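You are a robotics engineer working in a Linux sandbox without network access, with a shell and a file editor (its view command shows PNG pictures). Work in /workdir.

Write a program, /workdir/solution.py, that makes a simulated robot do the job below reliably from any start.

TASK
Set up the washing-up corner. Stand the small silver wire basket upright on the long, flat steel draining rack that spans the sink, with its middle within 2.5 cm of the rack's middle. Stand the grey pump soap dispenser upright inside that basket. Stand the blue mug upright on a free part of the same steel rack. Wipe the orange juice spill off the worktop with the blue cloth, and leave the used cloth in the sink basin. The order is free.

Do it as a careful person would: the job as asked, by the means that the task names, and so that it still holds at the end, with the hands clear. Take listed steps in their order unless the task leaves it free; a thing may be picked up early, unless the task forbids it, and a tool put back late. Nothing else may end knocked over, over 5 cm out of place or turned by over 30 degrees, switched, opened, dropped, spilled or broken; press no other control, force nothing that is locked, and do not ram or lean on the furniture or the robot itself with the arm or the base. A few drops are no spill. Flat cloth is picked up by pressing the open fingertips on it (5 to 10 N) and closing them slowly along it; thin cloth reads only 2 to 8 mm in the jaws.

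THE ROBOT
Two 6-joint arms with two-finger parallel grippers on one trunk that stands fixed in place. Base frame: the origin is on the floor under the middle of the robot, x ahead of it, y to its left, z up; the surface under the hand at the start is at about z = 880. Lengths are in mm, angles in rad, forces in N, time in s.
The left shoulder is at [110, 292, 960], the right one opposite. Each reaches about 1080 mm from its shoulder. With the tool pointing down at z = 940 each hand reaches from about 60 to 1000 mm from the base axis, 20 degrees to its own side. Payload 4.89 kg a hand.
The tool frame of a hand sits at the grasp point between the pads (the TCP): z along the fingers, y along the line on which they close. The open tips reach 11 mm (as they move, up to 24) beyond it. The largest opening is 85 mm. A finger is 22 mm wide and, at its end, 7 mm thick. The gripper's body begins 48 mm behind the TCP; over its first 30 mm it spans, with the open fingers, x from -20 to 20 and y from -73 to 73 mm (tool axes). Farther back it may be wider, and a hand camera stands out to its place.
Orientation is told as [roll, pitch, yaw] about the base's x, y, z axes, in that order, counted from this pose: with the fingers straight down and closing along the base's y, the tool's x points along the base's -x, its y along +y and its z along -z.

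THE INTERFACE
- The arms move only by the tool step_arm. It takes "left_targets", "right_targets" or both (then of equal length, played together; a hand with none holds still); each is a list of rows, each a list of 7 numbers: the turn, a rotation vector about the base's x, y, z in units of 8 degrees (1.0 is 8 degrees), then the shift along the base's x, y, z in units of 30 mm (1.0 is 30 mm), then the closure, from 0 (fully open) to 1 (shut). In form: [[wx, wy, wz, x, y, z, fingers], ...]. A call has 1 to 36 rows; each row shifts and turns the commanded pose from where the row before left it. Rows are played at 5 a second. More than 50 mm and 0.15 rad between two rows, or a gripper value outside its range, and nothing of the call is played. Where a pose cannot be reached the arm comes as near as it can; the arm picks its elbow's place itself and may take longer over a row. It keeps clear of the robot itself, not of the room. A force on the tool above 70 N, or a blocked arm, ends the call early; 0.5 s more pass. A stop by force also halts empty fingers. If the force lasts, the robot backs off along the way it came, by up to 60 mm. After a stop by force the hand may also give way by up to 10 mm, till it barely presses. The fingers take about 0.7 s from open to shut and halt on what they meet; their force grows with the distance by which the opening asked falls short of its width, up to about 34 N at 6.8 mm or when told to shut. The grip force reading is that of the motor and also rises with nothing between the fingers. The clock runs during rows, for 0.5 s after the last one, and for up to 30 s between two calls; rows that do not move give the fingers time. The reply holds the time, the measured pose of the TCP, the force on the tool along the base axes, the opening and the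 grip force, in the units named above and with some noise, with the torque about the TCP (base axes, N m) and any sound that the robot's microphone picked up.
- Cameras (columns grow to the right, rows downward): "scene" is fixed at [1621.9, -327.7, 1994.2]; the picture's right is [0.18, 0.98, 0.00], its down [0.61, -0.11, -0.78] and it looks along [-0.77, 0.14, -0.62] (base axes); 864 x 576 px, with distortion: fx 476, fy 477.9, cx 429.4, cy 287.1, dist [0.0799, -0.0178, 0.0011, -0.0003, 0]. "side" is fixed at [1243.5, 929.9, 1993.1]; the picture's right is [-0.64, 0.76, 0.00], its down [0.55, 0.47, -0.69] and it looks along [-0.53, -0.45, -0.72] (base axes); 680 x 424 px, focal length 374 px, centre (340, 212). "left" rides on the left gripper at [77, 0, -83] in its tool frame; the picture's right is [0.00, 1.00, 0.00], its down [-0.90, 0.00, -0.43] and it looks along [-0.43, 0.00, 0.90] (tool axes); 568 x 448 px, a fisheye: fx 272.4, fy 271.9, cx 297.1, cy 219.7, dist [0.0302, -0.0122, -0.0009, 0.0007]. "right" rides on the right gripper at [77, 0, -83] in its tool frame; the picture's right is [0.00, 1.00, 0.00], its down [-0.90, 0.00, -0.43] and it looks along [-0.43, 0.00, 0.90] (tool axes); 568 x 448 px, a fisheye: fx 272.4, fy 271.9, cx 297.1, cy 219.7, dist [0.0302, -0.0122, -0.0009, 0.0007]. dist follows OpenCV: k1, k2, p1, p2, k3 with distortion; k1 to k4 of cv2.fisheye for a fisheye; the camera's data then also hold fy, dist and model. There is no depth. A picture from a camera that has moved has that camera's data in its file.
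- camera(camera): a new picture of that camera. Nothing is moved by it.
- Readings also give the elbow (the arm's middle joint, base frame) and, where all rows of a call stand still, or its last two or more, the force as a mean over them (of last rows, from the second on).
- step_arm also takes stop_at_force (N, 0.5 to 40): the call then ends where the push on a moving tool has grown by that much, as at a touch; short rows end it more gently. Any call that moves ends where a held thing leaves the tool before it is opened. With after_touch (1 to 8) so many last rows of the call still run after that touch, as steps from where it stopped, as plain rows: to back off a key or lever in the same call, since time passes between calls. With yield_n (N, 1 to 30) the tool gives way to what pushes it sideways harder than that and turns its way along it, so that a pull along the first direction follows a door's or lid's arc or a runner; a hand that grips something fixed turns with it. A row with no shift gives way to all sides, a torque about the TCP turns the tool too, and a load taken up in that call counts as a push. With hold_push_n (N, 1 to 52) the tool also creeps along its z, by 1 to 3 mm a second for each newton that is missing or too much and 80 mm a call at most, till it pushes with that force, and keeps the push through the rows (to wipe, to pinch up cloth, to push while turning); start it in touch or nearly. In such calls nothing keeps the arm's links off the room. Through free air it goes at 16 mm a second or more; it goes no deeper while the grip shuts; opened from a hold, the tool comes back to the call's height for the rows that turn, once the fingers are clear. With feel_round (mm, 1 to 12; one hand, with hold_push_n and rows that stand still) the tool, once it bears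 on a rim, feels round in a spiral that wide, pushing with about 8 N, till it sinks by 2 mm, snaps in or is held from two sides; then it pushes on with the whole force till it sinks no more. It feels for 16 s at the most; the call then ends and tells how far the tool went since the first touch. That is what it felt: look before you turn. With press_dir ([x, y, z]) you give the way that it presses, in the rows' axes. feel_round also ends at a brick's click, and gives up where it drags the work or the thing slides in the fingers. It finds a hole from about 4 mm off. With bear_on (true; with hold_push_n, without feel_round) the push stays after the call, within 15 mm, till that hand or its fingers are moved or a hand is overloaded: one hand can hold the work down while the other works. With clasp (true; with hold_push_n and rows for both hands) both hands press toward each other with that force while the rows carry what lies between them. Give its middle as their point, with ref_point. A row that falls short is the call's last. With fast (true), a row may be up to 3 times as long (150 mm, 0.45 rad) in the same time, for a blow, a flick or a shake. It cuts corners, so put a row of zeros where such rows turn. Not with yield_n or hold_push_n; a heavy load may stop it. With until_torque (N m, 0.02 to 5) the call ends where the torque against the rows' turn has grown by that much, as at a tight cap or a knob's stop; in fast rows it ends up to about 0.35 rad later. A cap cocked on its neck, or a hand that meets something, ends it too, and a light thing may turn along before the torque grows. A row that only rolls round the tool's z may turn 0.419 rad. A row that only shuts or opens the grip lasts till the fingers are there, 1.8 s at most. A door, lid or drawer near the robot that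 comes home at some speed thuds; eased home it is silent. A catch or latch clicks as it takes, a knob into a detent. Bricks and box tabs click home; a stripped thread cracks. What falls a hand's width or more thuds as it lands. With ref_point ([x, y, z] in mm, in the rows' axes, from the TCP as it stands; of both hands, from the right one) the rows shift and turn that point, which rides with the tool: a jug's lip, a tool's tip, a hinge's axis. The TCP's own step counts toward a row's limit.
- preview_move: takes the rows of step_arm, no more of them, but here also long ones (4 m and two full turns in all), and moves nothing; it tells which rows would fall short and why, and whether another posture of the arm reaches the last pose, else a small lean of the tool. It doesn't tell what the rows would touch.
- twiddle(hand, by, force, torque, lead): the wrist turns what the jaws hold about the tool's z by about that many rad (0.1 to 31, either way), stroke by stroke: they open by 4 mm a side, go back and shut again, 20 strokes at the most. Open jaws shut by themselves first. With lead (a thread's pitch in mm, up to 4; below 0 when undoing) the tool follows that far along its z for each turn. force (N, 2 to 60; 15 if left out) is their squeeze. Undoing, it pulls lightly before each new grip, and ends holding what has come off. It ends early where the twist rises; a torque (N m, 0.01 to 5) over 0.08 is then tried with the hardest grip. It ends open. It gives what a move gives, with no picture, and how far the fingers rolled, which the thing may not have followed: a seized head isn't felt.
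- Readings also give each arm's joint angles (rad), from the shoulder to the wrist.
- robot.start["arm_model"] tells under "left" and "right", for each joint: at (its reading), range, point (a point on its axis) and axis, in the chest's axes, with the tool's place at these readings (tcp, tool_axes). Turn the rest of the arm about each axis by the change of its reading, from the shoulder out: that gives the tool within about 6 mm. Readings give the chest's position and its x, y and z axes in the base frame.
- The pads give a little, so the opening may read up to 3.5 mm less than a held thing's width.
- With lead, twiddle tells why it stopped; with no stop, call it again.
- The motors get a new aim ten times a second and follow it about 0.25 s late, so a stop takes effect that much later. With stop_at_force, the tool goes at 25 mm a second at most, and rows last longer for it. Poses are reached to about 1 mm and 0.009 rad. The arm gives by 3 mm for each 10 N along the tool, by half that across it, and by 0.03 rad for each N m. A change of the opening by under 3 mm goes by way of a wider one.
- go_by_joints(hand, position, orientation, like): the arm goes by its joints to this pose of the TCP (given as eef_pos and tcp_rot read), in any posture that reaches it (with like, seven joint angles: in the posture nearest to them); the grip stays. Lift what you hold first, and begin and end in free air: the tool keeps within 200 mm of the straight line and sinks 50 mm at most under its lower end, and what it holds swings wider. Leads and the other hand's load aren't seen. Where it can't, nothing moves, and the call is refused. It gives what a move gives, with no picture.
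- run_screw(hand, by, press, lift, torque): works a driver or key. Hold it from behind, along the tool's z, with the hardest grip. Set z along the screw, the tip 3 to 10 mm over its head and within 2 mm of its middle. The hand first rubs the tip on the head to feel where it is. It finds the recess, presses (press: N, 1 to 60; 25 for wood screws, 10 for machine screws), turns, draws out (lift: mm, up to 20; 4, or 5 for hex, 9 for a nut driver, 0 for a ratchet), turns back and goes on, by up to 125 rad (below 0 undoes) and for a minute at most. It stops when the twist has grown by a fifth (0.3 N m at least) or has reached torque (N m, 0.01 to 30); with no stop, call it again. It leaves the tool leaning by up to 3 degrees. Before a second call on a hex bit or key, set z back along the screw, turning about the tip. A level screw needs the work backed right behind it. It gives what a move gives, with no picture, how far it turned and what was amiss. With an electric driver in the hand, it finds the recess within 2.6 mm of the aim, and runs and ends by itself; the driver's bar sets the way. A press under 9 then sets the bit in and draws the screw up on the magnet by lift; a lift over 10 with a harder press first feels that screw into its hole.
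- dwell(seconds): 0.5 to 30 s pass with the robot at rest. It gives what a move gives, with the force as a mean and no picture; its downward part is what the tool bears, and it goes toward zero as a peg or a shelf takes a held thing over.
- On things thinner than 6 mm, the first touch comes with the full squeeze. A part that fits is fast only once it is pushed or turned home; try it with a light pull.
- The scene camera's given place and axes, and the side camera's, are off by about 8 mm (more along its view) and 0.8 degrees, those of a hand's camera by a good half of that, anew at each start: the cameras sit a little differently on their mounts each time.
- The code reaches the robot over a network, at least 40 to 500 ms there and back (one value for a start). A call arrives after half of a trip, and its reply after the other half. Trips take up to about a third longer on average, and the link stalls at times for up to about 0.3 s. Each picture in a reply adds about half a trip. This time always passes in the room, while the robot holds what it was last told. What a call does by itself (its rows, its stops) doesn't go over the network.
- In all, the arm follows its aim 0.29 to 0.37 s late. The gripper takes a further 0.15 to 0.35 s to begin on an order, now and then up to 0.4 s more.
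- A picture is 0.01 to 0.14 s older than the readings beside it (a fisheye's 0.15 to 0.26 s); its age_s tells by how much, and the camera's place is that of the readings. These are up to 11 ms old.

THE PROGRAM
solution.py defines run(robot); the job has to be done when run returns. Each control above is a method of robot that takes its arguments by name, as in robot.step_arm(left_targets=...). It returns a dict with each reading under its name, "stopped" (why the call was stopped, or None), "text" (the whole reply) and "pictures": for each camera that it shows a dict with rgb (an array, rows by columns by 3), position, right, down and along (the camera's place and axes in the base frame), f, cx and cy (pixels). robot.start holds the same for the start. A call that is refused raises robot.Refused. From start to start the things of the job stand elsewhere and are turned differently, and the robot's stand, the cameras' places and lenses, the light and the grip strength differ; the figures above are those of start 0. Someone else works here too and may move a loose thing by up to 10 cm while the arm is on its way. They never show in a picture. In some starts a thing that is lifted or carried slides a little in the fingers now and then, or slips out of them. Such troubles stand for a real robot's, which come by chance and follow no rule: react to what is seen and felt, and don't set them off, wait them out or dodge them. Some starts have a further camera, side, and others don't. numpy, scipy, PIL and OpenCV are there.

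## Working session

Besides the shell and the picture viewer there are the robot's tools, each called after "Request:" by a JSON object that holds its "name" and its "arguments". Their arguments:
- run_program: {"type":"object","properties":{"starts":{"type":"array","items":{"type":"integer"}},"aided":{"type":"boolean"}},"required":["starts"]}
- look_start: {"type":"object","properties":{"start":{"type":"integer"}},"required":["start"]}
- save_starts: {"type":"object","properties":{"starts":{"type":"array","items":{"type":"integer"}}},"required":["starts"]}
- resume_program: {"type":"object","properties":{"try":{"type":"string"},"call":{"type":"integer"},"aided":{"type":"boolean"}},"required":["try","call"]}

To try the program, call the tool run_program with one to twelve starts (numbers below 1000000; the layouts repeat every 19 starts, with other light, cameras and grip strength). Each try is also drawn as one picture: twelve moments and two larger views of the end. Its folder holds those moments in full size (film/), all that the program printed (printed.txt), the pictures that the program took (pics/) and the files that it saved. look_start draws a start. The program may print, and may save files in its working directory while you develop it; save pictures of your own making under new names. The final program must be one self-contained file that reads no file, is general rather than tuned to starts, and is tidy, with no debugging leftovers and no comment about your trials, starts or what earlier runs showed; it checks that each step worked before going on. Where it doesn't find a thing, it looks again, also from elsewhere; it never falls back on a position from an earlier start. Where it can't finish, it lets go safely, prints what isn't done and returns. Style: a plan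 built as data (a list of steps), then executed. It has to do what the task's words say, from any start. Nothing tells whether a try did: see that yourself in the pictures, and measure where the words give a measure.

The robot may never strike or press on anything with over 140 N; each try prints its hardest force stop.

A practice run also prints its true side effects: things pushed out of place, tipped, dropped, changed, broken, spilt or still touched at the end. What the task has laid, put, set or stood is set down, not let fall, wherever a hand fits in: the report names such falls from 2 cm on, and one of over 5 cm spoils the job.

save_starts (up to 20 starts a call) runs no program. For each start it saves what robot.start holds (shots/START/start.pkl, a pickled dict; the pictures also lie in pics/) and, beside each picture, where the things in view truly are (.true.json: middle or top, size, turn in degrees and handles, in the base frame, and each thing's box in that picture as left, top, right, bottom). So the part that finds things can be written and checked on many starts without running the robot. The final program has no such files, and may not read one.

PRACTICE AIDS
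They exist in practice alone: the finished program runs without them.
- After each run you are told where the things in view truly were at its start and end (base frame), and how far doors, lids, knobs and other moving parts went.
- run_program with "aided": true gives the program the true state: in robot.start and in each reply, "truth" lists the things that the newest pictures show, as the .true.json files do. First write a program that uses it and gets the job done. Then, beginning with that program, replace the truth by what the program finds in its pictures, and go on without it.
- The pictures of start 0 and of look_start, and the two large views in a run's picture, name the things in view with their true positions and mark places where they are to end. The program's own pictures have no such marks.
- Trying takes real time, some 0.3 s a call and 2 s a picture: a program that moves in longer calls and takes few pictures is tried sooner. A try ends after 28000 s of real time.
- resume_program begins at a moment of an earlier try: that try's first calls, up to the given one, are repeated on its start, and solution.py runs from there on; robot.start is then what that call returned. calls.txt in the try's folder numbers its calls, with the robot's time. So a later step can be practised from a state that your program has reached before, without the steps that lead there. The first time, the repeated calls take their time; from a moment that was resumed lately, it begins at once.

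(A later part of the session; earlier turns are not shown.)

Request:
{"name": "run_program", "arguments": {"starts": [104,15,1033,1045,1063,1051,1032,1055,1048,1022], "aided": true}}

```text
start 104: the program ran to its end; ended at 1689 s after 923 calls; force stops 0; side effects: none; picture: runs/017_start104/film.png
truly, at the start (base frame, mm): wire sponge basket top [320.0, 108.0, 884.0], turned -90.0 degrees; wire draining rack top [687.0, 545.0, 849.0], turned -90.0 degrees; soap dispenser middle [370.0, 20.0, 959.0], turned -90.0 degrees; mug middle [770.0, 302.0, 927.0], turned -90.0 degrees; dish cloth middle [449.0, -184.0, 896.0], its own corners [[412.0, -139.0, 881.0], [379.0, -215.0, 881.0], [521.0, -233.0, 881.0], [525.0, -63.0, 892.0]], 29% lying open; sink top [590.0, 880.0, 683.0], turned -90.0 degrees; soap pump middle [366.0, 20.0, 1073.0], slid to -0.0 (shut 0.0, open 12.0); pump collar middle [370.0, 20.0, 973.0], turned -90.0 degrees; sponge middle [510.0, 350.0, 896.0]; bottle brush middle [553.0, 150.0, 912.0], turned -90.0 degrees; scouring pad middle [645.0, 245.0, 885.0], turned -86.0 degrees; dish brush middle [557.0, -180.0, 900.0], turned -91.0 degrees; yellow spout cover middle [878.0, 249.0, 1097.0], turned to -0.0 degrees (shut 0.0, open 176.0); side plate middle [690.0, 60.0, 890.0], turned -90.0 degrees
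truly, at the end (base frame, mm): wire sponge basket top [455.0, 268.0, 884.0], turned -83.0 degrees; wire draining rack top [687.0, 545.0, 849.0], turned -90.0 degrees; soap dispenser middle [315.0, 127.0, 959.0], turned -2.0 degrees; mug middle [538.0, 540.0, 897.0], turned -18.0 degrees; dish cloth middle [576.0, 830.0, 701.0], its own corners [[483.0, 884.0, 686.0], [504.0, 841.0, 685.0], [614.0, 808.0, 683.0], [634.0, 856.0, 685.0]], 19% lying open; sink top [590.0, 880.0, 683.0], turned -90.0 degrees; outer shelf hook middle [837.0, 708.0, 1036.0], slid to 0.0 (shut 0.0, open -15.0); steel flask middle [867.0, 630.0, 1021.0], turned -89.0 degrees; inner shelf hook middle [837.0, 748.0, 1036.0], slid to 0.0 (shut 0.0, open -40.0); green spout cover middle [830.0, 846.0, 1057.0], turned to 175.9 degrees (shut 0.0, open 176.0); spout seal middle [878.0, 743.0, 1027.0], turned -90.0 degrees; sealing ring middle [885.0, 741.0, 1024.0], turned -90.0 degrees; tap spout middle [774.0, 934.0, 1063.0], turned to 0.0 degrees (shut 0.0, open -50.0); flask lid with green cover middle [889.0, 845.0, 1044.0], turned -91.0 degrees; wire drying shelf top [905.0, 815.0, 1022.0], turned -90.0 degrees; bottle holder middle [929.0, 593.0, 981.0], slid to 0.1 (shut 0.0, open 350.0)
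truly, parts that move: soap pump slides from 0 (shut) to 12 (open) mm: -0 at the start, -0 to -0 on the way, -0 at the end; yellow spout cover turns from 0 (shut) to 176 (open) degrees: -0 at the start, -0 to -0 on the way, -0 at the end; yellow cover release button slides from 0 (shut) to 3 (open) mm: -0 at the start, -0 to -0 on the way, -0 at the end; outer shelf hook slides from 0 (shut) to -15 (open) mm: 0 at the start, 0 to 0 on the way, 0 at the end; bottle holder slides from 0 (shut) to 350 (open) mm: 0.1 at the start, 0.1 to 0.1 on the way, 0.1 at the end; inner shelf hook slides from 0 (shut) to -40 (open) mm: 0 at the start, 0 to 0 on the way, 0 at the end; spray bottle trigger turns from 0 (shut) to 20 (open) degrees: -0 at the start, -0 to -0 on the way, -0 at the end; green spout cover turns from 0 (shut) to 176 (open) degrees: 175.9 at the start, 175.9 to 175.9 on the way, 175.9 at the end
stand the basket in the middle of the rack: the wire basket is no longer where it was
stand the basket in the middle of the rack: the wire basket is no longer where it was
stand the basket in the middle of the rack: the wire basket is not to be seen from close by
stand the basket in the middle of the rack: the wire basket is no longer where it was
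stand the basket in the middle of the rack: the wire basket is not to be seen from close by
stand the soap dispenser in the basket: the wire basket is no longer where it was
stand the soap dispenser in the basket: the soap dispenser is no longer where it was
stand the soap dispenser in the basket: the wire basket is not to be seen
stand the soap dispenser in the basket: the wire basket is not to be seen
stand the basket in the middle of the rack: the wire basket is not to be seen
stand the basket in the middle of the rack: the wire basket is not to be seen
stand the basket in the middle of the rack: the wire basket is not to be seen
stand the basket in the middle of the rack: the wire basket is not to be seen
stand the basket in the middle of the rack: the wire basket is not to be seen
stand the soap dispenser in the basket: the wire basket is not to be seen
stand the soap dispenser in the basket: the wire basket is not to be seen
stand the soap dispenser in the basket: the wire basket is not to be seen
stand the soap dispenser in the basket: the wire basket is not to be seen
stand the soap dispenser in the basket: the wire basket is not to be seen
stand the basket in the middle of the rack: the wire basket is not to be seen
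stand the basket in the middle of the rack: the wire basket is not to be seen
stand the basket in the middle of the rack: the wire basket is not to be seen
stand the basket in the middle of the rack: the wire basket is not to be seen
stand the basket in the middle of the rack: the wire basket is not to be seen
stand the soap dispenser in the basket: the wire basket is not to be seen
stand the soap dispenser in the basket: the wire basket is not to be seen
stand the soap dispenser in the basket: the wire basket is not to be seen
stand the soap dispenser in the basket: the wire basket is not to be seen
stand the soap dispenser in the basket: the wire basket is not to be seen
Not done: stand the basket in the middle of the rack
Not done: stand the soap dispenser in the basket
Not done: see that all still stands on the rack

start 15: the program ran to its end; ended at 443 s after 216 calls; force stops 0; side effects: none; picture: runs/017_start15/film.png
truly, at the start (base frame, mm): wire sponge basket top [334.0, 107.0, 884.0], turned -90.0 degrees; wire draining rack top [687.0, 545.0, 849.0], turned -90.0 degrees; soap dispenser middle [370.0, 20.0, 959.0], turned -90.0 degrees; mug middle [770.0, 302.0, 927.0], turned -90.0 degrees; dish cloth middle [449.0, -184.0, 896.0], its own corners [[412.0, -139.0, 881.0], [379.0, -215.0, 881.0], [521.0, -233.0, 881.0], [525.0, -63.0, 892.0]], 29% lying open; sink top [590.0, 880.0, 683.0], turned -90.0 degrees; soap pump middle [366.0, 20.0, 1073.0], slid to -0.0 (shut 0.0, open 12.0); pump collar middle [370.0, 20.0, 973.0], turned -90.0 degrees; bottle brush middle [553.0, 150.0, 912.0], turned -90.0 degrees; sponge middle [510.0, 350.0, 896.0]; dish brush middle [557.0, -180.0, 900.0], turned -91.0 degrees; side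 plate middle [690.0, 60.0, 890.0], turned -90.0 degrees; scouring pad middle [645.0, 245.0, 885.0], turned -86.0 degrees; spray bottle trigger middle [879.0, 66.0, 1105.0], turned to -0.0 degrees (shut 0.0, open 20.0); tumbler middle [692.0, -300.0, 950.0], turned -90.0 degrees; yellow cover release button middle [844.0, 237.0, 1078.0], slid to -0.0 (shut 0.0, open 3.0)
truly, at the end (base frame, mm): wire sponge basket top [722.0, 547.0, 854.0], turned 1.0 degrees; wire draining rack top [687.0, 545.0, 849.0], turned -90.0 degrees; soap dispenser middle [704.0, 548.0, 934.0], turned 0.0 degrees; mug middle [534.0, 534.0, 897.0], turned -40.0 degrees; dish cloth middle [568.0, 825.0, 701.0], its own corners [[505.0, 873.0, 685.0], [520.0, 823.0, 687.0], [617.0, 801.0, 683.0], [617.0, 834.0, 684.0]], 17% lying open; sink top [590.0, 880.0, 683.0], turned -90.0 degrees; soap pump middle [704.0, 544.0, 1048.0], slid to -0.0 (shut 0.0, open 12.0); pump collar middle [704.0, 548.0, 948.0], turned 0.0 degrees; outer shelf hook middle [837.0, 708.0, 1036.0], slid to 0.0 (shut 0.0, open -15.0); steel flask middle [867.0, 630.0, 1021.0], turned -89.0 degrees; inner shelf hook middle [837.0, 748.0, 1036.0], slid to 0.0 (shut 0.0, open -40.0); green spout cover middle [830.0, 846.0, 1057.0], turned to 175.9 degrees (shut 0.0, open 176.0); spout seal middle [878.0, 743.0, 1027.0], turned -90.0 degrees; sealing ring middle [885.0, 741.0, 1024.0], turned -90.0 degrees; tap spout middle [774.0, 934.0, 1063.0], turned to 0.0 degrees (shut 0.0, open -50.0); flask lid with green cover middle [889.0, 845.0, 1044.0], turned -91.0 degrees
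truly, parts that move: soap pump slides from 0 (shut) to 12 (open) mm: -0 at the start, -0 to -0 on the way, -0 at the end; spray bottle trigger turns from 0 (shut) to 20 (open) degrees: -0 at the start, -0 to -0 on the way, -0 at the end; yellow cover release button slides from 0 (shut) to 3 (open) mm: -0 at the start, -0 to -0 on the way, -0 at the end; yellow spout cover turns from 0 (shut) to 176 (open) degrees: -0 at the start, -0 to -0 on the way, -0 at the end; outer shelf hook slides from 0 (shut) to -15 (open) mm: 0 at the start, 0 to 0 on the way, 0 at the end; bottle holder slides from 0 (shut) to 350 (open) mm: 0.1 at the start, 0.1 to 0.1 on the way, 0.1 at the end; inner shelf hook slides from 0 (shut) to -40 (open) mm: 0 at the start, 0 to 0 on the way, 0 at the end; green spout cover turns from 0 (shut) to 176 (open) degrees: 175.9 at the start, 175.9 to 175.9 on the way, 175.9 at the end

start 1033: the program ran to its end; ended at 635 s after 307 calls; force stops 0; side effects: none; picture: runs/017_start1033/film.png
truly, at the start (base frame, mm): wire sponge basket top [458.0, 125.0, 884.0], turned -90.0 degrees; wire draining rack top [686.0, 545.0, 849.0], turned -90.0 degrees; soap dispenser middle [370.0, 20.0, 959.0], turned -90.0 degrees; mug middle [770.0, 302.0, 927.0], turned -90.0 degrees; dish cloth middle [449.0, -184.0, 896.0], its own corners [[412.0, -139.0, 881.0], [379.0, -215.0, 881.0], [521.0, -233.0, 881.0], [525.0, -63.0, 892.0]], 29% lying open; sink top [590.0, 880.0, 683.0], turned -90.0 degrees; soap pump middle [366.0, 20.0, 1073.0], slid to -0.0 (shut 0.0, open 12.0); pump collar middle [370.0, 20.0, 973.0], turned -90.0 degrees; dish brush middle [557.0, -180.0, 900.0], turned -91.0 degrees; bottle brush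 middle [553.0, 150.0, 912.0], turned -90.0 degrees; side plate middle [690.0, 60.0, 890.0], turned -90.0 degrees; sponge middle [510.0, 350.0, 896.0]; tumbler middle [692.0, -300.0, 950.0], turned -90.0 degrees; scouring pad middle [645.0, 245.0, 885.0], turned -86.0 degrees; spray bottle trigger middle [879.0, 66.0, 1105.0], turned to -0.0 degrees (shut 0.0, open 20.0); dish rack middle [775.0, -260.0, 943.0], turned -90.0 degrees
truly, at the end (base frame, mm): wire sponge basket top [718.0, 547.0, 854.0], turned 1.0 degrees; wire draining rack top [687.0, 545.0, 849.0], turned -90.0 degrees; soap dispenser middle [701.0, 548.0, 934.0], turned 0.0 degrees; mug middle [534.0, 532.0, 897.0], turned -45.0 degrees; dish cloth middle [572.0, 829.0, 702.0], its own corners [[490.0, 873.0, 685.0], [522.0, 818.0, 685.0], [634.0, 805.0, 683.0], [619.0, 832.0, 683.0]], 18% lying open; sink top [590.0, 880.0, 683.0], turned -90.0 degrees; soap pump middle [701.0, 544.0, 1048.0], slid to -0.0 (shut 0.0, open 12.0); pump collar middle [701.0, 548.0, 948.0], turned 0.0 degrees; outer shelf hook middle [836.0, 708.0, 1036.0], slid to 0.0 (shut 0.0, open -15.0); steel flask middle [867.0, 630.0, 1021.0], turned -89.0 degrees; inner shelf hook middle [836.0, 748.0, 1036.0], slid to 0.0 (shut 0.0, open -40.0); green spout cover middle [830.0, 847.0, 1057.0], turned to 175.9 degrees (shut 0.0, open 176.0); spout seal middle [878.0, 743.0, 1027.0], turned -90.0 degrees; sealing ring middle [884.0, 741.0, 1024.0], turned -90.0 degrees; tap spout middle [773.0, 934.0, 1063.0], turned to 0.0 degrees (shut 0.0, open -50.0); flask lid with green cover middle [889.0, 846.0, 1044.0], turned -91.0 degrees
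truly, parts that move: soap pump slides from 0 (shut) to 12 (open) mm: -0 at the start, -0 to -0 on the way, -0 at the end; spray bottle trigger turns from 0 (shut) to 20 (open) degrees: -0 at the start, -0 to -0 on the way, -0 at the end; yellow cover release button slides from 0 (shut) to 3 (open) mm: -0 at the start, -0 to -0 on the way, -0 at the end; yellow spout cover turns from 0 (shut) to 176 (open) degrees: -0 at the start, -0 to -0 on the way, -0 at the end; outer shelf hook slides from 0 (shut) to -15 (open) mm: 0 at the start, 0 to 0 on the way, 0 at the end; bottle holder slides from 0 (shut) to 350 (open) mm: 0.1 at the start, 0.1 to 0.1 on the way, 0.1 at the end; inner shelf hook slides from 0 (shut) to -40 (open) mm: 0 at the start, 0 to 0 on the way, 0 at the end; green spout cover turns from 0 (shut) to 176 (open) degrees: 175.9 at the start, 175.9 to 175.9 on the way, 175.9 at the end

start 1045: the program ran to its end; ended at 426 s after 219 calls; force stops 0; side effects: none; picture: runs/017_start1045/film.png
truly, at the start (base frame, mm): wire sponge basket top [288.0, 120.0, 884.0], turned -90.0 degrees; wire draining rack top [687.0, 545.0, 849.0], turned -90.0 degrees; soap dispenser middle [370.0, 20.0, 959.0], turned -90.0 degrees; mug middle [768.0, 245.0, 927.0], turned 88.0 degrees; dish cloth middle [449.0, -184.0, 896.0], its own corners [[412.0, -139.0, 881.0], [379.0, -215.0, 881.0], [521.0, -233.0, 881.0], [525.0, -63.0, 892.0]], 29% lying open; sink top [590.0, 880.0, 683.0], turned -90.0 degrees; soap pump middle [366.0, 20.0, 1073.0], slid to -0.0 (shut 0.0, open 12.0); pump collar middle [370.0, 20.0, 973.0], turned -90.0 degrees; sponge middle [510.0, 350.0, 896.0]; dish brush middle [557.0, -180.0, 900.0],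 turned -91.0 degrees; bottle brush middle [553.0, 150.0, 912.0], turned -90.0 degrees; side plate middle [690.0, 60.0, 890.0], turned -90.0 degrees; tumbler middle [692.0, -300.0, 950.0], turned -90.0 degrees; scouring pad middle [645.0, 245.0, 885.0], turned -86.0 degrees; spray bottle trigger middle [879.0, 66.0, 1105.0], turned to -0.0 degrees (shut 0.0, open 20.0); steel flask middle [867.0, 630.0, 1021.0], turned -89.0 degrees
truly, at the end (base frame, mm): wire sponge basket top [721.0, 547.0, 854.0], turned 0.0 degrees; wire draining rack top [687.0, 545.0, 849.0], turned -90.0 degrees; soap dispenser middle [704.0, 548.0, 934.0], turned 0.0 degrees; mug middle [509.0, 557.0, 897.0], turned 132.0 degrees; dish cloth middle [575.0, 828.0, 704.0], its own corners [[511.0, 862.0, 685.0], [520.0, 821.0, 685.0], [637.0, 798.0, 684.0], [612.0, 834.0, 683.0]], 16% lying open; sink top [590.0, 880.0, 683.0], turned -90.0 degrees; soap pump middle [704.0, 544.0, 1048.0], slid to -0.0 (shut 0.0, open 12.0); pump collar middle [704.0, 548.0, 948.0], turned 0.0 degrees; outer shelf hook middle [837.0, 708.0, 1036.0], slid to 0.0 (shut 0.0, open -15.0); steel flask middle [867.0, 630.0, 1021.0], turned -89.0 degrees; inner shelf hook middle [837.0, 748.0, 1036.0], slid to 0.0 (shut 0.0, open -40.0); green spout cover middle [830.0, 846.0, 1057.0], turned to 175.9 degrees (shut 0.0, open 176.0); spout seal middle [878.0, 743.0, 1027.0], turned -90.0 degrees; sealing ring middle [885.0, 741.0, 1024.0], turned -90.0 degrees; tap spout middle [774.0, 934.0, 1063.0], turned to 0.0 degrees (shut 0.0, open -50.0); flask lid with green cover middle [889.0, 845.0, 1044.0], turned -91.0 degrees
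truly, parts that move: soap pump slides from 0 (shut) to 12 (open) mm: -0 at the start, -0 to -0 on the way, -0 at the end; spray bottle trigger turns from 0 (shut) to 20 (open) degrees: -0 at the start, -0 to -0 on the way, -0 at the end; yellow cover release button slides from 0 (shut) to 3 (open) mm: -0 at the start, -0 to -0 on the way, -0 at the end; yellow spout cover turns from 0 (shut) to 176 (open) degrees: -0 at the start, -0 to -0 on the way, -0 at the end; outer shelf hook slides from 0 (shut) to -15 (open) mm: 0 at the start, 0 to 0 on the way, 0 at the end; inner shelf hook slides from 0 (shut) to -40 (open) mm: 0 at the start, 0 to 0 on the way, 0 at the end; green spout cover turns from 0 (shut) to 176 (open) degrees: 175.9 at the start, 175.9 to 175.9 on the way, 175.9 at the end; bottle holder slides from 0 (shut) to 350 (open) mm: 0.1 at the start, 0.1 to 0.1 on the way, 0.1 at the end

start 1063: the program ran to its end; ended at 542 s after 271 calls; force stops 0; side effects: none; picture: runs/017_start1063/film.png
truly, at the start (base frame, mm): wire sponge basket top [440.0, 133.0, 884.0], turned -90.0 degrees; wire draining rack top [787.0, 545.0, 849.0], turned -90.0 degrees; soap dispenser middle [470.0, 20.0, 959.0], turned -90.0 degrees; mug middle [868.0, 266.0, 927.0], turned -84.0 degrees; dish cloth middle [549.0, -184.0, 896.0], its own corners [[512.0, -139.0, 881.0], [479.0, -215.0, 881.0], [621.0, -233.0, 881.0], [625.0, -63.0, 892.0]], 29% lying open; sink top [690.0, 880.0, 683.0], turned -90.0 degrees; soap pump middle [466.0, 20.0, 1073.0], slid to -0.0 (shut 0.0, open 12.0); pump collar middle [470.0, 20.0, 973.0], turned -90.0 degrees; sponge middle [610.0, 350.0, 896.0]; bottle brush middle [653.0, 150.0, 912.0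], turned -90.0 degrees; dish brush middle [657.0, -180.0, 900.0], turned -91.0 degrees; side plate middle [790.0, 60.0, 890.0], turned -90.0 degrees; scouring pad middle [745.0, 245.0, 885.0], turned -86.0 degrees
truly, at the end (base frame, mm): wire sponge basket top [823.0, 548.0, 854.0], turned 0.0 degrees; wire draining rack top [787.0, 545.0, 849.0], turned -90.0 degrees; soap dispenser middle [806.0, 549.0, 934.0], turned -1.0 degrees; mug middle [630.0, 534.0, 897.0], turned -42.0 degrees; dish cloth middle [675.0, 831.0, 703.0], its own corners [[634.0, 897.0, 685.0], [628.0, 832.0, 685.0], [700.0, 788.0, 683.0], [718.0, 836.0, 683.0]], 18% lying open; sink top [690.0, 880.0, 683.0], turned -90.0 degrees; soap pump middle [806.0, 545.0, 1048.0], slid to -0.0 (shut 0.0, open 12.0); pump collar middle [806.0, 549.0, 948.0], turned -1.0 degrees; outer shelf hook middle [937.0, 708.0, 1036.0], slid to 0.0 (shut 0.0, open -15.0); steel flask middle [967.0, 630.0, 1021.0], turned -89.0 degrees; inner shelf hook middle [937.0, 748.0, 1036.0], slid to 0.0 (shut 0.0, open -40.0); green spout cover middle [930.0, 846.0, 1057.0], turned to 175.9 degrees (shut 0.0, open 176.0); spout seal middle [978.0, 743.0, 1027.0], turned -90.0 degrees; sealing ring middle [985.0, 741.0, 1024.0], turned -90.0 degrees; tap spout middle [874.0, 934.0, 1063.0], turned to 0.0 degrees (shut 0.0, open -50.0); flask lid with green cover middle [989.0, 845.0, 1044.0], turned -91.0 degrees
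truly, parts that move: soap pump slides from 0 (shut) to 12 (open) mm: -0 at the start, -0 to -0 on the way, -0 at the end; yellow spout cover turns from 0 (shut) to 176 (open) degrees: -0 at the start, -0 to -0 on the way, -0 at the end; outer shelf hook slides from 0 (shut) to -15 (open) mm: 0 at the start, 0 to 0 on the way, 0 at the end; yellow cover release button slides from 0 (shut) to 3 (open) mm: -0 at the start, -0 to -0 on the way, -0 at the end; spray bottle trigger turns from 0 (shut) to 20 (open) degrees: -0 at the start, -0 to -0 on the way, -0 at the end; inner shelf hook slides from 0 (shut) to -40 (open) mm: 0 at the start, 0 to 0 on the way, 0 at the end; bottle holder slides from 0 (shut) to 350 (open) mm: 0.1 at the start, 0.1 to 0.1 on the way, 0.1 at the end; green spout cover turns from 0 (shut) to 176 (open) degrees: 175.9 at the start, 175.9 to 175.9 on the way, 175.9 at the end
stand the soap dispenser in the basket: the soap dispenser has slipped in the fingers
stand the mug on a free part of the rack: stopped in row 7 (left hand): the held thing left the tool; the commanded pose is now the measured one

start 1051: the program ran to its end; ended at 394 s after 215 calls; force stops 0; side effects: none; picture: runs/017_start1051/film.png
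truly, at the start (base frame, mm): wire sponge basket top [325.0, 126.0, 884.0], turned -90.0 degrees; wire draining rack top [686.0, 545.0, 849.0], turned -90.0 degrees; soap dispenser middle [370.0, 20.0, 959.0], turned -90.0 degrees; mug middle [770.0, 302.0, 927.0], turned -90.0 degrees; dish cloth middle [449.0, -184.0, 896.0], its own corners [[412.0, -139.0, 881.0], [379.0, -215.0, 881.0], [521.0, -233.0, 881.0], [525.0, -63.0, 892.0]], 29% lying open; sink top [590.0, 880.0, 683.0], turned -90.0 degrees; soap pump middle [366.0, 20.0, 1073.0], slid to -0.0 (shut 0.0, open 12.0); pump collar middle [370.0, 20.0, 973.0], turned -90.0 degrees; bottle brush middle [553.0, 150.0, 912.0], turned -90.0 degrees; side plate middle [690.0, 60.0, 890.0], turned -90.0 degrees; dish brush middle [557.0, -180.0, 900.0], turned -91.0 degrees; sponge middle [510.0, 350.0, 896.0]; scouring pad middle [645.0, 245.0, 885.0], turned -86.0 degrees; spray bottle trigger middle [879.0, 66.0, 1105.0], turned to -0.0 degrees (shut 0.0, open 20.0); spray bottle middle [885.0, 30.0, 1015.0], turned -80.0 degrees; tumbler middle [692.0, -300.0, 950.0], turned -90.0 degrees
truly, at the end (base frame, mm): wire sponge basket top [723.0, 548.0, 854.0], turned 0.0 degrees; wire draining rack top [687.0, 545.0, 849.0], turned -90.0 degrees; soap dispenser middle [706.0, 549.0, 934.0], turned -1.0 degrees; mug middle [533.0, 535.0, 897.0], turned -40.0 degrees; dish cloth middle [575.0, 839.0, 701.0], its own corners [[526.0, 898.0, 685.0], [527.0, 828.0, 685.0], [624.0, 815.0, 688.0], [601.0, 837.0, 684.0]], 17% lying open; sink top [590.0, 880.0, 683.0], turned -90.0 degrees; soap pump middle [706.0, 545.0, 1048.0], slid to -0.0 (shut 0.0, open 12.0); pump collar middle [706.0, 549.0, 948.0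], turned -1.0 degrees; outer shelf hook middle [836.0, 708.0, 1036.0], slid to 0.0 (shut 0.0, open -15.0); steel flask middle [867.0, 630.0, 1021.0], turned -89.0 degrees; inner shelf hook middle [836.0, 748.0, 1036.0], slid to 0.0 (shut 0.0, open -40.0); green spout cover middle [830.0, 847.0, 1057.0], turned to 175.9 degrees (shut 0.0, open 176.0); spout seal middle [878.0, 743.0, 1027.0], turned -90.0 degrees; sealing ring middle [884.0, 741.0, 1024.0], turned -90.0 degrees; tap spout middle [773.0, 934.0, 1063.0], turned to 0.0 degrees (shut 0.0, open -50.0); flask lid with green cover middle [889.0, 846.0, 1044.0], turned -91.0 degrees
truly, parts that move: soap pump slides from 0 (shut) to 12 (open) mm: -0 at the start, -0 to -0 on the way, -0 at the end; spray bottle trigger turns from 0 (shut) to 20 (open) degrees: -0 at the start, -0 to -0 on the way, -0 at the end; yellow cover release button slides from 0 (shut) to 3 (open) mm: -0 at the start, -0 to -0 on the way, -0 at the end; yellow spout cover turns from 0 (shut) to 176 (open) degrees: -0 at the start, -0 to -0 on the way, -0 at the end; outer shelf hook slides from 0 (shut) to -15 (open) mm: 0 at the start, 0 to 0 on the way, 0 at the end; bottle holder slides from 0 (shut) to 350 (open) mm: 0.1 at the start, 0.1 to 0.1 on the way, 0.1 at the end; inner shelf hook slides from 0 (shut) to -40 (open) mm: 0 at the start, 0 to 0 on the way, 0 at the end; green spout cover turns from 0 (shut) to 176 (open) degrees: 175.9 at the start, 175.9 to 175.9 on the way, 175.9 at the end

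start 1032: the program ran to its end; ended at 424 s after 232 calls; force stops 0; side effects: none; picture: runs/017_start1032/film.png
truly, at the start (base frame, mm): wire sponge basket top [325.0, 126.0, 884.0], turned -90.0 degrees; wire draining rack top [686.0, 545.0, 849.0], turned -90.0 degrees; soap dispenser middle [370.0, 20.0, 959.0], turned -90.0 degrees; mug middle [770.0, 302.0, 927.0], turned -90.0 degrees; dish cloth middle [449.0, -184.0, 896.0], its own corners [[412.0, -139.0, 881.0], [379.0, -215.0, 881.0], [521.0, -233.0, 881.0], [525.0, -63.0, 892.0]], 29% lying open; sink top [590.0, 880.0, 683.0], turned -90.0 degrees; soap pump middle [366.0, 20.0, 1073.0], slid to -0.0 (shut 0.0, open 12.0); pump collar middle [370.0, 20.0, 973.0], turned -90.0 degrees; bottle brush middle [553.0, 150.0, 912.0], turned -90.0 degrees; side plate middle [690.0, 60.0, 890.0], turned -90.0 degrees; dish brush middle [557.0, -180.0, 900.0], turned -91.0 degrees; scouring pad middle [645.0, 245.0, 885.0], turned -86.0 degrees; steel flask middle [867.0, 630.0, 1021.0], turned -89.0 degrees; outer shelf hook middle [836.0, 708.0, 1036.0], slid to 0.0 (shut 0.0, open -15.0); sponge middle [510.0, 350.0, 896.0]; inner shelf hook middle [836.0, 748.0, 1036.0], slid to 0.0 (shut 0.0, open -40.0)
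truly, at the end (base frame, mm): wire sponge basket top [720.0, 547.0, 854.0], turned 1.0 degrees; wire draining rack top [687.0, 545.0, 849.0], turned -90.0 degrees; soap dispenser middle [703.0, 548.0, 934.0], turned 1.0 degrees; mug middle [532.0, 531.0, 897.0], turned -54.0 degrees; dish cloth middle [575.0, 830.0, 704.0], its own corners [[505.0, 872.0, 685.0], [524.0, 822.0, 685.0], [616.0, 800.0, 687.0], [621.0, 835.0, 683.0]], 16% lying open; sink top [590.0, 880.0, 683.0], turned -90.0 degrees; soap pump middle [703.0, 544.0, 1048.0], slid to -0.0 (shut 0.0, open 12.0); pump collar middle [703.0, 548.0, 948.0], turned 1.0 degrees; outer shelf hook middle [836.0, 708.0, 1036.0], slid to 0.0 (shut 0.0, open -15.0); steel flask middle [867.0, 630.0, 1021.0], turned -89.0 degrees; inner shelf hook middle [836.0, 748.0, 1036.0], slid to 0.0 (shut 0.0, open -40.0); green spout cover middle [830.0, 847.0, 1057.0], turned to 175.9 degrees (shut 0.0, open 176.0); spout seal middle [878.0, 743.0, 1027.0], turned -90.0 degrees; sealing ring middle [884.0, 741.0, 1024.0], turned -90.0 degrees; tap spout middle [773.0, 934.0, 1063.0], turned to 0.0 degrees (shut 0.0, open -50.0); flask lid with green cover middle [889.0, 846.0, 1044.0], turned -91.0 degrees
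truly, parts that move: soap pump slides from 0 (shut) to 12 (open) mm: -0 at the start, -0 to -0 on the way, -0 at the end; outer shelf hook slides from 0 (shut) to -15 (open) mm: 0 at the start, 0 to 0 on the way, 0 at the end; inner shelf hook slides from 0 (shut) to -40 (open) mm: 0 at the start, 0 to 0 on the way, 0 at the end; green spout cover turns from 0 (shut) to 176 (open) degrees: 175.9 at the start, 175.9 to 175.9 on the way, 175.9 at the end; yellow cover release button slides from 0 (shut) to 3 (open) mm: -0 at the start, -0 to -0 on the way, -0 at the end; yellow spout cover turns from 0 (shut) to 176 (open) degrees: -0 at the start, -0 to -0 on the way, -0 at the end; bottle holder slides from 0 (shut) to 350 (open) mm: 0.1 at the start, 0.1 to 0.1 on the way, 0.1 at the end; spray bottle trigger turns from 0 (shut) to 20 (open) degrees: -0 at the start, -0 to -0 on the way, -0 at the end
stand the mug on a free part of the rack: the mug is no longer where it was

start 1055: the program ran to its end; ended at 439 s after 223 calls; force stops 0; side effects: none; picture: runs/017_start1055/film.png
truly, at the start (base frame, mm): wire sponge basket top [460.0, 93.0, 884.0], turned -90.0 degrees; wire draining rack top [686.0, 545.0, 849.0], turned -90.0 degrees; soap dispenser middle [370.0, 20.0, 959.0], turned -90.0 degrees; mug middle [762.0, 268.0, 927.0], turned 100.0 degrees; dish cloth middle [449.0, -184.0, 896.0], its own corners [[412.0, -139.0, 881.0], [379.0, -215.0, 881.0], [521.0, -233.0, 881.0], [525.0, -63.0, 892.0]], 29% lying open; sink top [590.0, 880.0, 683.0], turned -90.0 degrees; soap pump middle [366.0, 20.0, 1073.0], slid to -0.0 (shut 0.0, open 12.0); pump collar middle [370.0, 20.0, 973.0], turned -90.0 degrees; bottle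 brush middle [553.0, 150.0, 912.0], turned -90.0 degrees; side plate middle [690.0, 60.0, 890.0], turned -90.0 degrees; steel flask middle [867.0, 630.0, 1021.0], turned -89.0 degrees; sponge middle [510.0, 350.0, 896.0]; dish brush middle [557.0, -180.0, 900.0], turned -91.0 degrees; outer shelf hook middle [836.0, 708.0, 1036.0], slid to 0.0 (shut 0.0, open -15.0); inner shelf hook middle [836.0, 748.0, 1036.0], slid to 0.0 (shut 0.0, open -40.0); scouring pad middle [645.0, 245.0, 885.0], turned -86.0 degrees
truly, at the end (base frame, mm): wire sponge basket top [721.0, 549.0, 854.0], turned 0.0 degrees; wire draining rack top [687.0, 545.0, 849.0], turned -90.0 degrees; soap dispenser middle [707.0, 549.0, 934.0], turned 0.0 degrees; mug middle [506.0, 557.0, 897.0], turned 140.0 degrees; dish cloth middle [569.0, 831.0, 704.0], its own corners [[522.0, 876.0, 685.0], [516.0, 826.0, 687.0], [603.0, 796.0, 685.0], [617.0, 834.0, 683.0]], 15% lying open; sink top [590.0, 880.0, 683.0], turned -90.0 degrees; soap pump middle [707.0, 545.0, 1048.0], slid to -0.0 (shut 0.0, open 12.0); pump collar middle [707.0, 549.0, 948.0], turned 0.0 degrees; outer shelf hook middle [836.0, 708.0, 1036.0], slid to 0.0 (shut 0.0, open -15.0); steel flask middle [867.0, 630.0, 1021.0], turned -89.0 degrees; inner shelf hook middle [836.0, 748.0, 1036.0], slid to 0.0 (shut 0.0, open -40.0); green spout cover middle [830.0, 847.0, 1057.0], turned to 175.9 degrees (shut 0.0, open 176.0); spout seal middle [878.0, 743.0, 1027.0], turned -90.0 degrees; sealing ring middle [884.0, 741.0, 1024.0], turned -90.0 degrees; tap spout middle [773.0, 934.0, 1063.0], turned to 0.0 degrees (shut 0.0, open -50.0); flask lid with green cover middle [889.0, 846.0, 1044.0], turned -91.0 degrees
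truly, parts that move: soap pump slides from 0 (shut) to 12 (open) mm: -0 at the start, -0 to -0 on the way, -0 at the end; outer shelf hook slides from 0 (shut) to -15 (open) mm: 0 at the start, 0 to 0 on the way, 0 at the end; inner shelf hook slides from 0 (shut) to -40 (open) mm: 0 at the start, 0 to 0 on the way, 0 at the end; green spout cover turns from 0 (shut) to 176 (open) degrees: 175.9 at the start, 175.9 to 175.9 on the way, 175.9 at the end; bottle holder slides from 0 (shut) to 350 (open) mm: 0.1 at the start, 0.1 to 0.1 on the way, 0.1 at the end; yellow cover release button slides from 0 (shut) to 3 (open) mm: -0 at the start, -0 to -0 on the way, -0 at the end; yellow spout cover turns from 0 (shut) to 176 (open) degrees: -0 at the start, -0 to -0 on the way, -0 at the end; spray bottle trigger turns from 0 (shut) to 20 (open) degrees: -0 at the start, -0 to -0 on the way, -0 at the end

start 1048: the program ran to its end; ended at 417 s after 231 calls; force stops 0; side effects: none; picture: runs/017_start1048/film.png
truly, at the start (base frame, mm): wire sponge basket top [448.0, 140.0, 884.0], turned -90.0 degrees; wire draining rack top [787.0, 545.0, 849.0], turned -90.0 degrees; soap dispenser middle [470.0, 20.0, 959.0], turned -90.0 degrees; mug middle [933.0, 376.0, 927.0], turned 180.0 degrees; dish cloth middle [549.0, -184.0, 896.0], its own corners [[512.0, -139.0, 881.0], [479.0, -215.0, 881.0], [621.0, -233.0, 881.0], [625.0, -63.0, 892.0]], 29% lying open; sink top [690.0, 880.0, 683.0], turned -90.0 degrees; soap pump middle [466.0, 20.0, 1073.0], slid to -0.0 (shut 0.0, open 12.0); pump collar middle [470.0, 20.0, 973.0], turned -90.0 degrees; sponge middle [610.0, 350.0, 896.0]; dish brush middle [657.0, -180.0, 900.0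], turned -91.0 degrees; scouring pad middle [745.0, 245.0, 885.0], turned -86.0 degrees; bottle brush middle [653.0, 150.0, 912.0], turned -90.0 degrees
truly, at the end (base frame, mm): wire sponge basket top [822.0, 547.0, 854.0], turned 0.0 degrees; wire draining rack top [787.0, 545.0, 849.0], turned -90.0 degrees; soap dispenser middle [807.0, 546.0, 934.0], turned -1.0 degrees; mug middle [603.0, 540.0, 897.0], turned -160.0 degrees; dish cloth middle [676.0, 828.0, 701.0], its own corners [[620.0, 881.0, 685.0], [624.0, 826.0, 686.0], [719.0, 791.0, 687.0], [721.0, 840.0, 684.0]], 18% lying open; sink top [690.0, 880.0, 683.0], turned -90.0 degrees; soap pump middle [807.0, 542.0, 1048.0], slid to -0.0 (shut 0.0, open 12.0); pump collar middle [807.0, 546.0, 948.0], turned -1.0 degrees; outer shelf hook middle [937.0, 708.0, 1036.0], slid to 0.0 (shut 0.0, open -15.0); steel flask middle [967.0, 630.0, 1021.0], turned -89.0 degrees; inner shelf hook middle [937.0, 748.0, 1036.0], slid to 0.0 (shut 0.0, open -40.0); green spout cover middle [930.0, 846.0, 1057.0], turned to 175.9 degrees (shut 0.0, open 176.0); spout seal middle [978.0, 743.0, 1027.0], turned -90.0 degrees; sealing ring middle [985.0, 741.0, 1024.0], turned -90.0 degrees; tap spout middle [874.0, 934.0, 1063.0], turned to 0.0 degrees (shut 0.0, open -50.0); flask lid with green cover middle [989.0, 845.0, 1044.0], turned -91.0 degrees
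truly, parts that move: soap pump slides from 0 (shut) to 12 (open) mm: -0 at the start, -0 to -0 on the way, -0 at the end; yellow spout cover turns from 0 (shut) to 176 (open) degrees: -0 at the start, -0 to -0 on the way, -0 at the end; outer shelf hook slides from 0 (shut) to -15 (open) mm: 0 at the start, 0 to 0 on the way, 0 at the end; spray bottle trigger turns from 0 (shut) to 20 (open) degrees: -0 at the start, -0 to -0 on the way, -0 at the end; yellow cover release button slides from 0 (shut) to 3 (open) mm: -0 at the start, -0 to -0 on the way, -0 at the end; inner shelf hook slides from 0 (shut) to -40 (open) mm: 0 at the start, 0 to 0 on the way, 0 at the end; bottle holder slides from 0 (shut) to 350 (open) mm: 0.1 at the start, 0.1 to 0.1 on the way, 0.1 at the end; green spout cover turns from 0 (shut) to 176 (open) degrees: 175.9 at the start, 175.9 to 175.9 on the way, 175.9 at the end

start 1022: the program ran to its end; ended at 410 s after 218 calls; force stops 0; side effects: none; picture: runs/017_start1022/film.png
truly, at the start (base frame, mm): wire sponge basket top [334.0, 107.0, 884.0], turned -90.0 degrees; wire draining rack top [687.0, 545.0, 849.0], turned -90.0 degrees; soap dispenser middle [370.0, 20.0, 959.0], turned -90.0 degrees; mug middle [770.0, 302.0, 927.0], turned -90.0 degrees; dish cloth middle [449.0, -184.0, 896.0], its own corners [[412.0, -139.0, 881.0], [379.0, -215.0, 881.0], [521.0, -233.0, 881.0], [525.0, -63.0, 892.0]], 29% lying open; sink top [590.0, 880.0, 683.0], turned -90.0 degrees; soap pump middle [366.0, 20.0, 1073.0], slid to -0.0 (shut 0.0, open 12.0); pump collar middle [370.0, 20.0, 973.0], turned -90.0 degrees; sponge middle [510.0, 350.0, 896.0]; bottle brush middle [553.0, 150.0, 912.0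], turned -90.0 degrees; dish brush middle [557.0, -180.0, 900.0], turned -91.0 degrees; side plate middle [690.0, 60.0, 890.0], turned -90.0 degrees; scouring pad middle [645.0, 245.0, 885.0], turned -86.0 degrees; spray bottle trigger middle [879.0, 66.0, 1105.0], turned to -0.0 degrees (shut 0.0, open 20.0); tumbler middle [692.0, -300.0, 950.0], turned -90.0 degrees; steel flask middle [867.0, 630.0, 1021.0], turned -89.0 degrees
truly, at the end (base frame, mm): wire sponge basket top [721.0, 546.0, 854.0], turned 0.0 degrees; wire draining rack top [687.0, 545.0, 849.0], turned -90.0 degrees; soap dispenser middle [705.0, 548.0, 934.0], turned 0.0 degrees; mug middle [528.0, 532.0, 897.0], turned -46.0 degrees; dish cloth middle [578.0, 831.0, 704.0], its own corners [[533.0, 875.0, 685.0], [524.0, 810.0, 685.0], [623.0, 795.0, 688.0], [612.0, 831.0, 684.0]], 16% lying open; sink top [590.0, 880.0, 683.0], turned -90.0 degrees; soap pump middle [705.0, 544.0, 1048.0], slid to -0.0 (shut 0.0, open 12.0); pump collar middle [705.0, 548.0, 948.0], turned 0.0 degrees; outer shelf hook middle [837.0, 708.0, 1036.0], slid to 0.0 (shut 0.0, open -15.0); inner shelf hook middle [837.0, 748.0, 1036.0], slid to 0.0 (shut 0.0, open -40.0); steel flask middle [867.0, 630.0, 1021.0], turned -89.0 degrees; green spout cover middle [830.0, 846.0, 1057.0], turned to 175.9 degrees (shut 0.0, open 176.0); spout seal middle [878.0, 743.0, 1027.0], turned -90.0 degrees; sealing ring middle [885.0, 741.0, 1024.0], turned -90.0 degrees; tap spout middle [774.0, 934.0, 1063.0], turned to 0.0 degrees (shut 0.0, open -50.0); flask lid with green cover middle [889.0, 845.0, 1044.0], turned -91.0 degrees
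truly, parts that move: soap pump slides from 0 (shut) to 12 (open) mm: -0 at the start, -0 to -0 on the way, -0 at the end; spray bottle trigger turns from 0 (shut) to 20 (open) degrees: -0 at the start, -0 to -0 on the way, -0 at the end; yellow cover release button slides from 0 (shut) to 3 (open) mm: -0 at the start, -0 to -0 on the way, -0 at the end; yellow spout cover turns from 0 (shut) to 176 (open) degrees: -0 at the start, -0 to -0 on the way, -0 at the end; outer shelf hook slides from 0 (shut) to -15 (open) mm: 0 at the start, 0 to 0 on the way, 0 at the end; bottle holder slides from 0 (shut) to 350 (open) mm: 0.1 at the start, 0.1 to 0.1 on the way, 0.1 at the end; inner shelf hook slides from 0 (shut) to -40 (open) mm: 0 at the start, 0 to 0 on the way, 0 at the end; green spout cover turns from 0 (shut) to 176 (open) degrees: 175.9 at the start, 175.9 to 175.9 on the way, 175.9 at the end
```

```bash
cd /workdir; cp dev/solution_011.py solution.py; grep -v "grip\|patch\|orient\|draining rack\|fit mug\|fit soap" runs/017_start104/log.txt | head -62 | cut -c1-170; echo ======; grep -v "grip\|patch\|orient\|fit mug\|fit soap" runs/017_start1033/log.txt | head -34 | cut -c1-150
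```

```text
[20 v5 t30 r106]   fit wire basket 6 [318.5 143.  880. ] y90 t0.0 ERR [-1.5  0.   0. ] 180 0.22
[20 v5 t30 r111] survey done; mount [ 84.    4.  -86.6]
[28 v7 t61 r164] HOLDS find the things True
[36 v9 t75 r191]   fit wire basket 2 [309.8 142.6 880. ] y-87 t0.0 ERR [-10.2  -0.4   0. ] 3 0.15
[36 v9 t75 r191] HOLDS stand the basket in the middle of the rack False
[36 v9 t75 r191] pick
[37 v9 t75 r194] grasp wire basket [346.2 144.3 952. ] y-87 t180.0 clear 58
[42 v10 t90 r213]   fit wire basket 1 [318.1 141.3 880. ] y-90 t0.0 ERR [-1.9 -1.7  0. ] 0 0.29
[42 v10 t90 r213] SETBACK confirm the wire basket is no longer where it was
[51 v12 t104 r234]   fit wire basket 2 None 
[69 v18 t133 r291]   fit wire basket 6 [319.  142.5 880. ] y91 t0.0 ERR [-1.  -0.5  0. ] -179 0.20
[69 v18 t133 r292] survey done; mount [ 84.    4.  -86.6]
[77 v20 t149 r311]   fit wire basket 2 [309.9 143.  880. ] y-88 t0.0 ERR [-10.1  -0.    0. ] 2 0.14
[77 v20 t149 r311] HOLDS stand the basket in the middle of the rack False
[77 v20 t149 r311] pick
[78 v20 t149 r313] grasp wire basket [273.4 141.9 952. ] y-88 t180.0 clear 77
[83 v21 t163 r329]   fit wire basket 1 [319.9 142.5 880. ] y-90 t0.0 ERR [-0.1 -0.5  0. ] 0 0.16
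[83 v21 t163 r329] SETBACK confirm the wire basket is no longer where it was
[92 v23 t177 r346]   fit wire basket 2 None 
[96 v24 t186 r358]    TEXT ['left hand out of reach, approached as far as the arm can: row 6 (row 6: joint 3 at its end (1 is at the shoulder); short by 41.0 mm and 0.035
[97 v24 t187 r359]    TEXT ['left hand out of reach, approached as far as the arm can: row 1 (row 1: joint 3 at its end (1 is at the shoulder); short by 43.0 mm and 0.035
[100 v25 t191 r366]    TEXT ['left hand out of reach, approached as far as the arm can: row 1 (row 1: joint 3 at its end (1 is at the shoulder); short by 4.0 mm and 0.017
[105 v27 t198 r382]    TEXT ['left hand out of reach, approached as far as the arm can: row 5 (row 5: joint 3 at its end (1 is at the shoulder); short by 38.0 mm and 0.07
[106 v27 t199 r383]    TEXT ['left hand out of reach, approached as far as the arm can: row 1 (row 1: joint 3 at its end (1 is at the shoulder); short by 39.0 mm and 0.07
[108 v28 t201 r387]    TEXT ['left hand out of reach, approached as far as the arm can: row 1 (row 1: joint 3 at its end (1 is at the shoulder); short by 7.0 mm and 0.087
[109 v28 t202 r388]    TEXT ['left hand out of reach, approached as far as the arm can: row 1 (row 1: joint 3 at its end (1 is at the shoulder); short by 6.0 mm and 0.087
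[110 v29 t202 r397]   fit wire basket 6 [319.9 142.9 880. ] y90 t0.0 ERR [-0.1 -0.1  0. ] 180 0.28
[110 v29 t202 r397] survey done; mount [ 84.    4.  -86.6]
[117 v31 t218 r418]   fit wire basket 2 None 
[117 v31 t218 r419] SETBACK locate the wire basket is not to be seen from close by
[135 v37 t247 r469]   fit wire basket 6 [319.3 143.3 880. ] y91 t0.0 ERR [-0.7  0.3  0. ] -179 0.24
[135 v37 t247 r469] survey done; mount [ 84.    4.  -86.6]
[143 v39 t265 r498]   fit wire basket 2 None 
[161 v45 t294 r554]   fit wire basket 6 [318.5 142.9 880. ] y90 t0.0 ERR [-1.5 -0.1  0. ] -180 0.19
[161 v45 t294 r555] survey done; mount [ 84.    4.  -86.6]
[169 v47 t311 r583]   fit wire basket 2 [309.7 142.6 880. ] y-88 t0.0 ERR [-10.3  -0.4   0. ] 2 0.16
[169 v47 t311 r584] HOLDS stand the basket in the middle of the rack False
[169 v47 t311 r584] pick
[170 v47 t311 r586] grasp wire basket [345.4 163.2 952. ] y-88 t180.0 clear 74
[175 v48 t325 r606]   fit wire basket 1 [319.8 143.4 880. ] y-90 t0.0 ERR [-0.2  0.4  0. ] -0 0.29
[175 v48 t325 r606] SETBACK confirm the wire basket is no longer where it was
[184 v50 t339 r632]   fit wire basket 2 None 
[188 v51 t348 r649]    TEXT ['left hand out of reach, approached as far as the arm can: row 6 (row 6: joint 3 at its end (1 is at the shoulder); short by 43.0 mm and 0.03
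[189 v51 t349 r650]    TEXT ['left hand out of reach, approached as far as the arm can: row 1 (row 1: joint 3 at its end (1 is at the shoulder); short by 42.0 mm and 0.03
[192 v52 t353 r660]    TEXT ['left hand out of reach, approached as far as the arm can: row 1 (row 1: joint 3 at its end (1 is at the shoulder); short by 4.0 mm and 0.0 r
[197 v54 t360 r674]    TEXT ['left hand out of reach, approached as far as the arm can: row 5 (row 5: joint 3 at its end (1 is at the shoulder); short by 34.0 mm and 0.07
[198 v54 t362 r677]    TEXT ['left hand out of reach, approached as far as the arm can: row 1 (row 1: joint 3 at its end (1 is at the shoulder); short by 37.0 mm and 0.07
[200 v55 t363 r682]    TEXT ['left hand out of reach, approached as far as the arm can: row 1 (row 1: joint 3 at its end (1 is at the shoulder); short by 7.0 mm and 0.105
[201 v55 t364 r686]    TEXT ['left hand out of reach, approached as far as the arm can: row 1 (row 1: joint 3 at its end (1 is at the shoulder); short by 7.0 mm and 0.105
[202 v56 t364 r695]   fit wire basket 6 [319.3 142.9 880. ] y90 t0.0 ERR [-0.7 -0.1  0. ] -180 0.27
[202 v56 t364 r695] survey done; mount [ 84.    4.  -86.6]
[210 v58 t382 r724]   fit wire basket 2 None 
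[210 v58 t382 r724] SETBACK locate the wire basket is not to be seen from close by
[228 v64 t410 r784]   fit wire basket 6 [319.1 143.2 880. ] y90 t0.0 ERR [-0.9  0.2  0. ] -180 0.24
[228 v64 t410 r784] survey done; mount [ 84.    4.  -86.6]
[235 v66 t425 r810]   fit wire basket 2 [300.9 142.2 880. ] y-86 t0.0 ERR [-19.1  -0.8   0. ] 4 0.14
[235 v66 t425 r810] HOLDS stand the soap dispenser in the basket False
[235 v66 t425 r810] pick
[236 v66 t425 r813] grasp soap dispenser [370.3  10.  997. ] y91 t135.0 clear 51
[238 v66 t435 r822]    TEXT ['left hand out of reach, approached as far as the arm can: row 26 (row 26: joint 3 at its end (1 is at the shoulder); short by 3.0 mm and 0.0
[250 v70 t457 r870]   hand soap dispenser [370.7  23.3 961.5] y180 t0.3 ERR [-0.3  1.3  1.5] -0 0.66 [1.9 0. ] w 58.3
[250 v70 t457 r870] place
======
[22 v5 t36 r68]   fit draining rack 6 [687.2 544.9 849. ] y0 t0.0 ERR [ 1.2 -0.1  0. ] 0 0.23
[22 v5 t36 r78]   fit wire basket 6 None 
[22 v5 t36 r86] survey done; mount [ 84.6   2.5 -83. ]
[30 v7 t68 r125]   fit draining rack 2 [687.8 545.4 849. ] y-0 t0.0 ERR [1.8 0.4 0. ] -0 0.44
[30 v7 t68 r125] HOLDS find the things False
[51 v13 t106 r192]   fit wire basket 6 None 
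[51 v13 t106 r192] survey done; mount [ 84.6   2.5 -83. ]
[59 v15 t126 r218]   fit draining rack 2 [687.1 545.2 849. ] y-0 t0.0 ERR [1.1 0.2 0. ] -0 0.43
[59 v15 t126 r218] HOLDS find the things False
[66 v16 t142 r237]    TEXT ['left hand out of reach, approached as far as the arm can: row 6 (row 6: joint 3 at its end (1 is at the shoulder); short 
[67 v16 t144 r238]    TEXT ['left hand out of reach, approached as far as the arm can: row 1 (row 1: joint 3 at its end (1 is at the shoulder); short 
[69 v17 t147 r244]    TEXT ['left hand out of reach, approached as far as the arm can: row 8 (row 8: joint 3 at its end (1 is at the shoulder); short 
[75 v19 t156 r262]    TEXT ['left hand out of reach, approached as far as the arm can: row 5 (row 5: joint 3 at its end (1 is at the shoulder); short 
[76 v19 t158 r264]    TEXT ['left hand out of reach, approached as far as the arm can: row 1 (row 1: joint 3 at its end (1 is at the shoulder); short 
[78 v20 t159 r270]    TEXT ['left hand out of reach, approached as far as the arm can: row 1 (row 1: joint 3 at its end (1 is at the shoulder); short 
[79 v20 t161 r271]    TEXT ['left hand out of reach, approached as far as the arm can: row 1 (row 1: joint 3 at its end (1 is at the shoulder); short 
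[80 v21 t161 r282]   fit wire basket 6 None 
[80 v21 t161 r282] survey done; mount [ 84.6   2.5 -83. ]
[82 v21 t173 r295]    TEXT ['left hand out of reach, approached as far as the arm can: row 15 (row 15: joint 3 at its end (1 is at the shoulder); shor
[88 v23 t181 r313]   fit draining rack 2 [687.7 545.2 849. ] y-0 t0.0 ERR [1.7 0.2 0. ] -0 0.44
[88 v23 t181 r313] HOLDS find the things False
[109 v29 t219 r388]   fit wire basket 6 [456.5 160.  880. ] y89 t0.0 ERR [-1.5 -0.   0. ] 179 0.19
[109 v29 t219 r388] survey done; mount [ 84.6   2.5 -83. ]
[117 v31 t240 r432]   fit draining rack 2 [686.1 545.4 849. ] y0 t0.0 ERR [0.1 0.4 0. ] 0 0.44
[117 v31 t240 r432] HOLDS find the things True
[125 v33 t255 r460]   fit wire basket 2 [458.1 159.4 880. ] y-91 t0.0 ERR [ 0.1 -0.6  0. ] -1 0.16
[125 v33 t255 r460] HOLDS stand the basket in the middle of the rack False
[125 v33 t255 r460] pick
[126 v33 t255 r463] grasp wire basket [494.6 158.8 952. ] y-91 t180.0 clear 102
[131 v34 t272 r486]   fit wire basket 1 [457.9 159.6 880. ] y-90 t0.0 ERR [-0.1 -0.4  0. ] 0 0.27
[133 v35 t275 r493]   fit wire basket 1 [458. 160. 880.] y-90 t0.0 ERR [-0.  0.  0.] 0 0.29
[139 v36 t286 r511]   hand wire basket [461.9 162.3 957.9] y-90 t3.4 ERR [-1.1  1.3 -2.1] -0 0.38 [4.9 3.4] w 5.7
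[139 v36 t286 r511] place
[140 v36 t286 r514] route ['[ 577.   452.6 1032.8] y0 t176.6', '[ 687.   582.6 1032.8] y0 t176.6']
```

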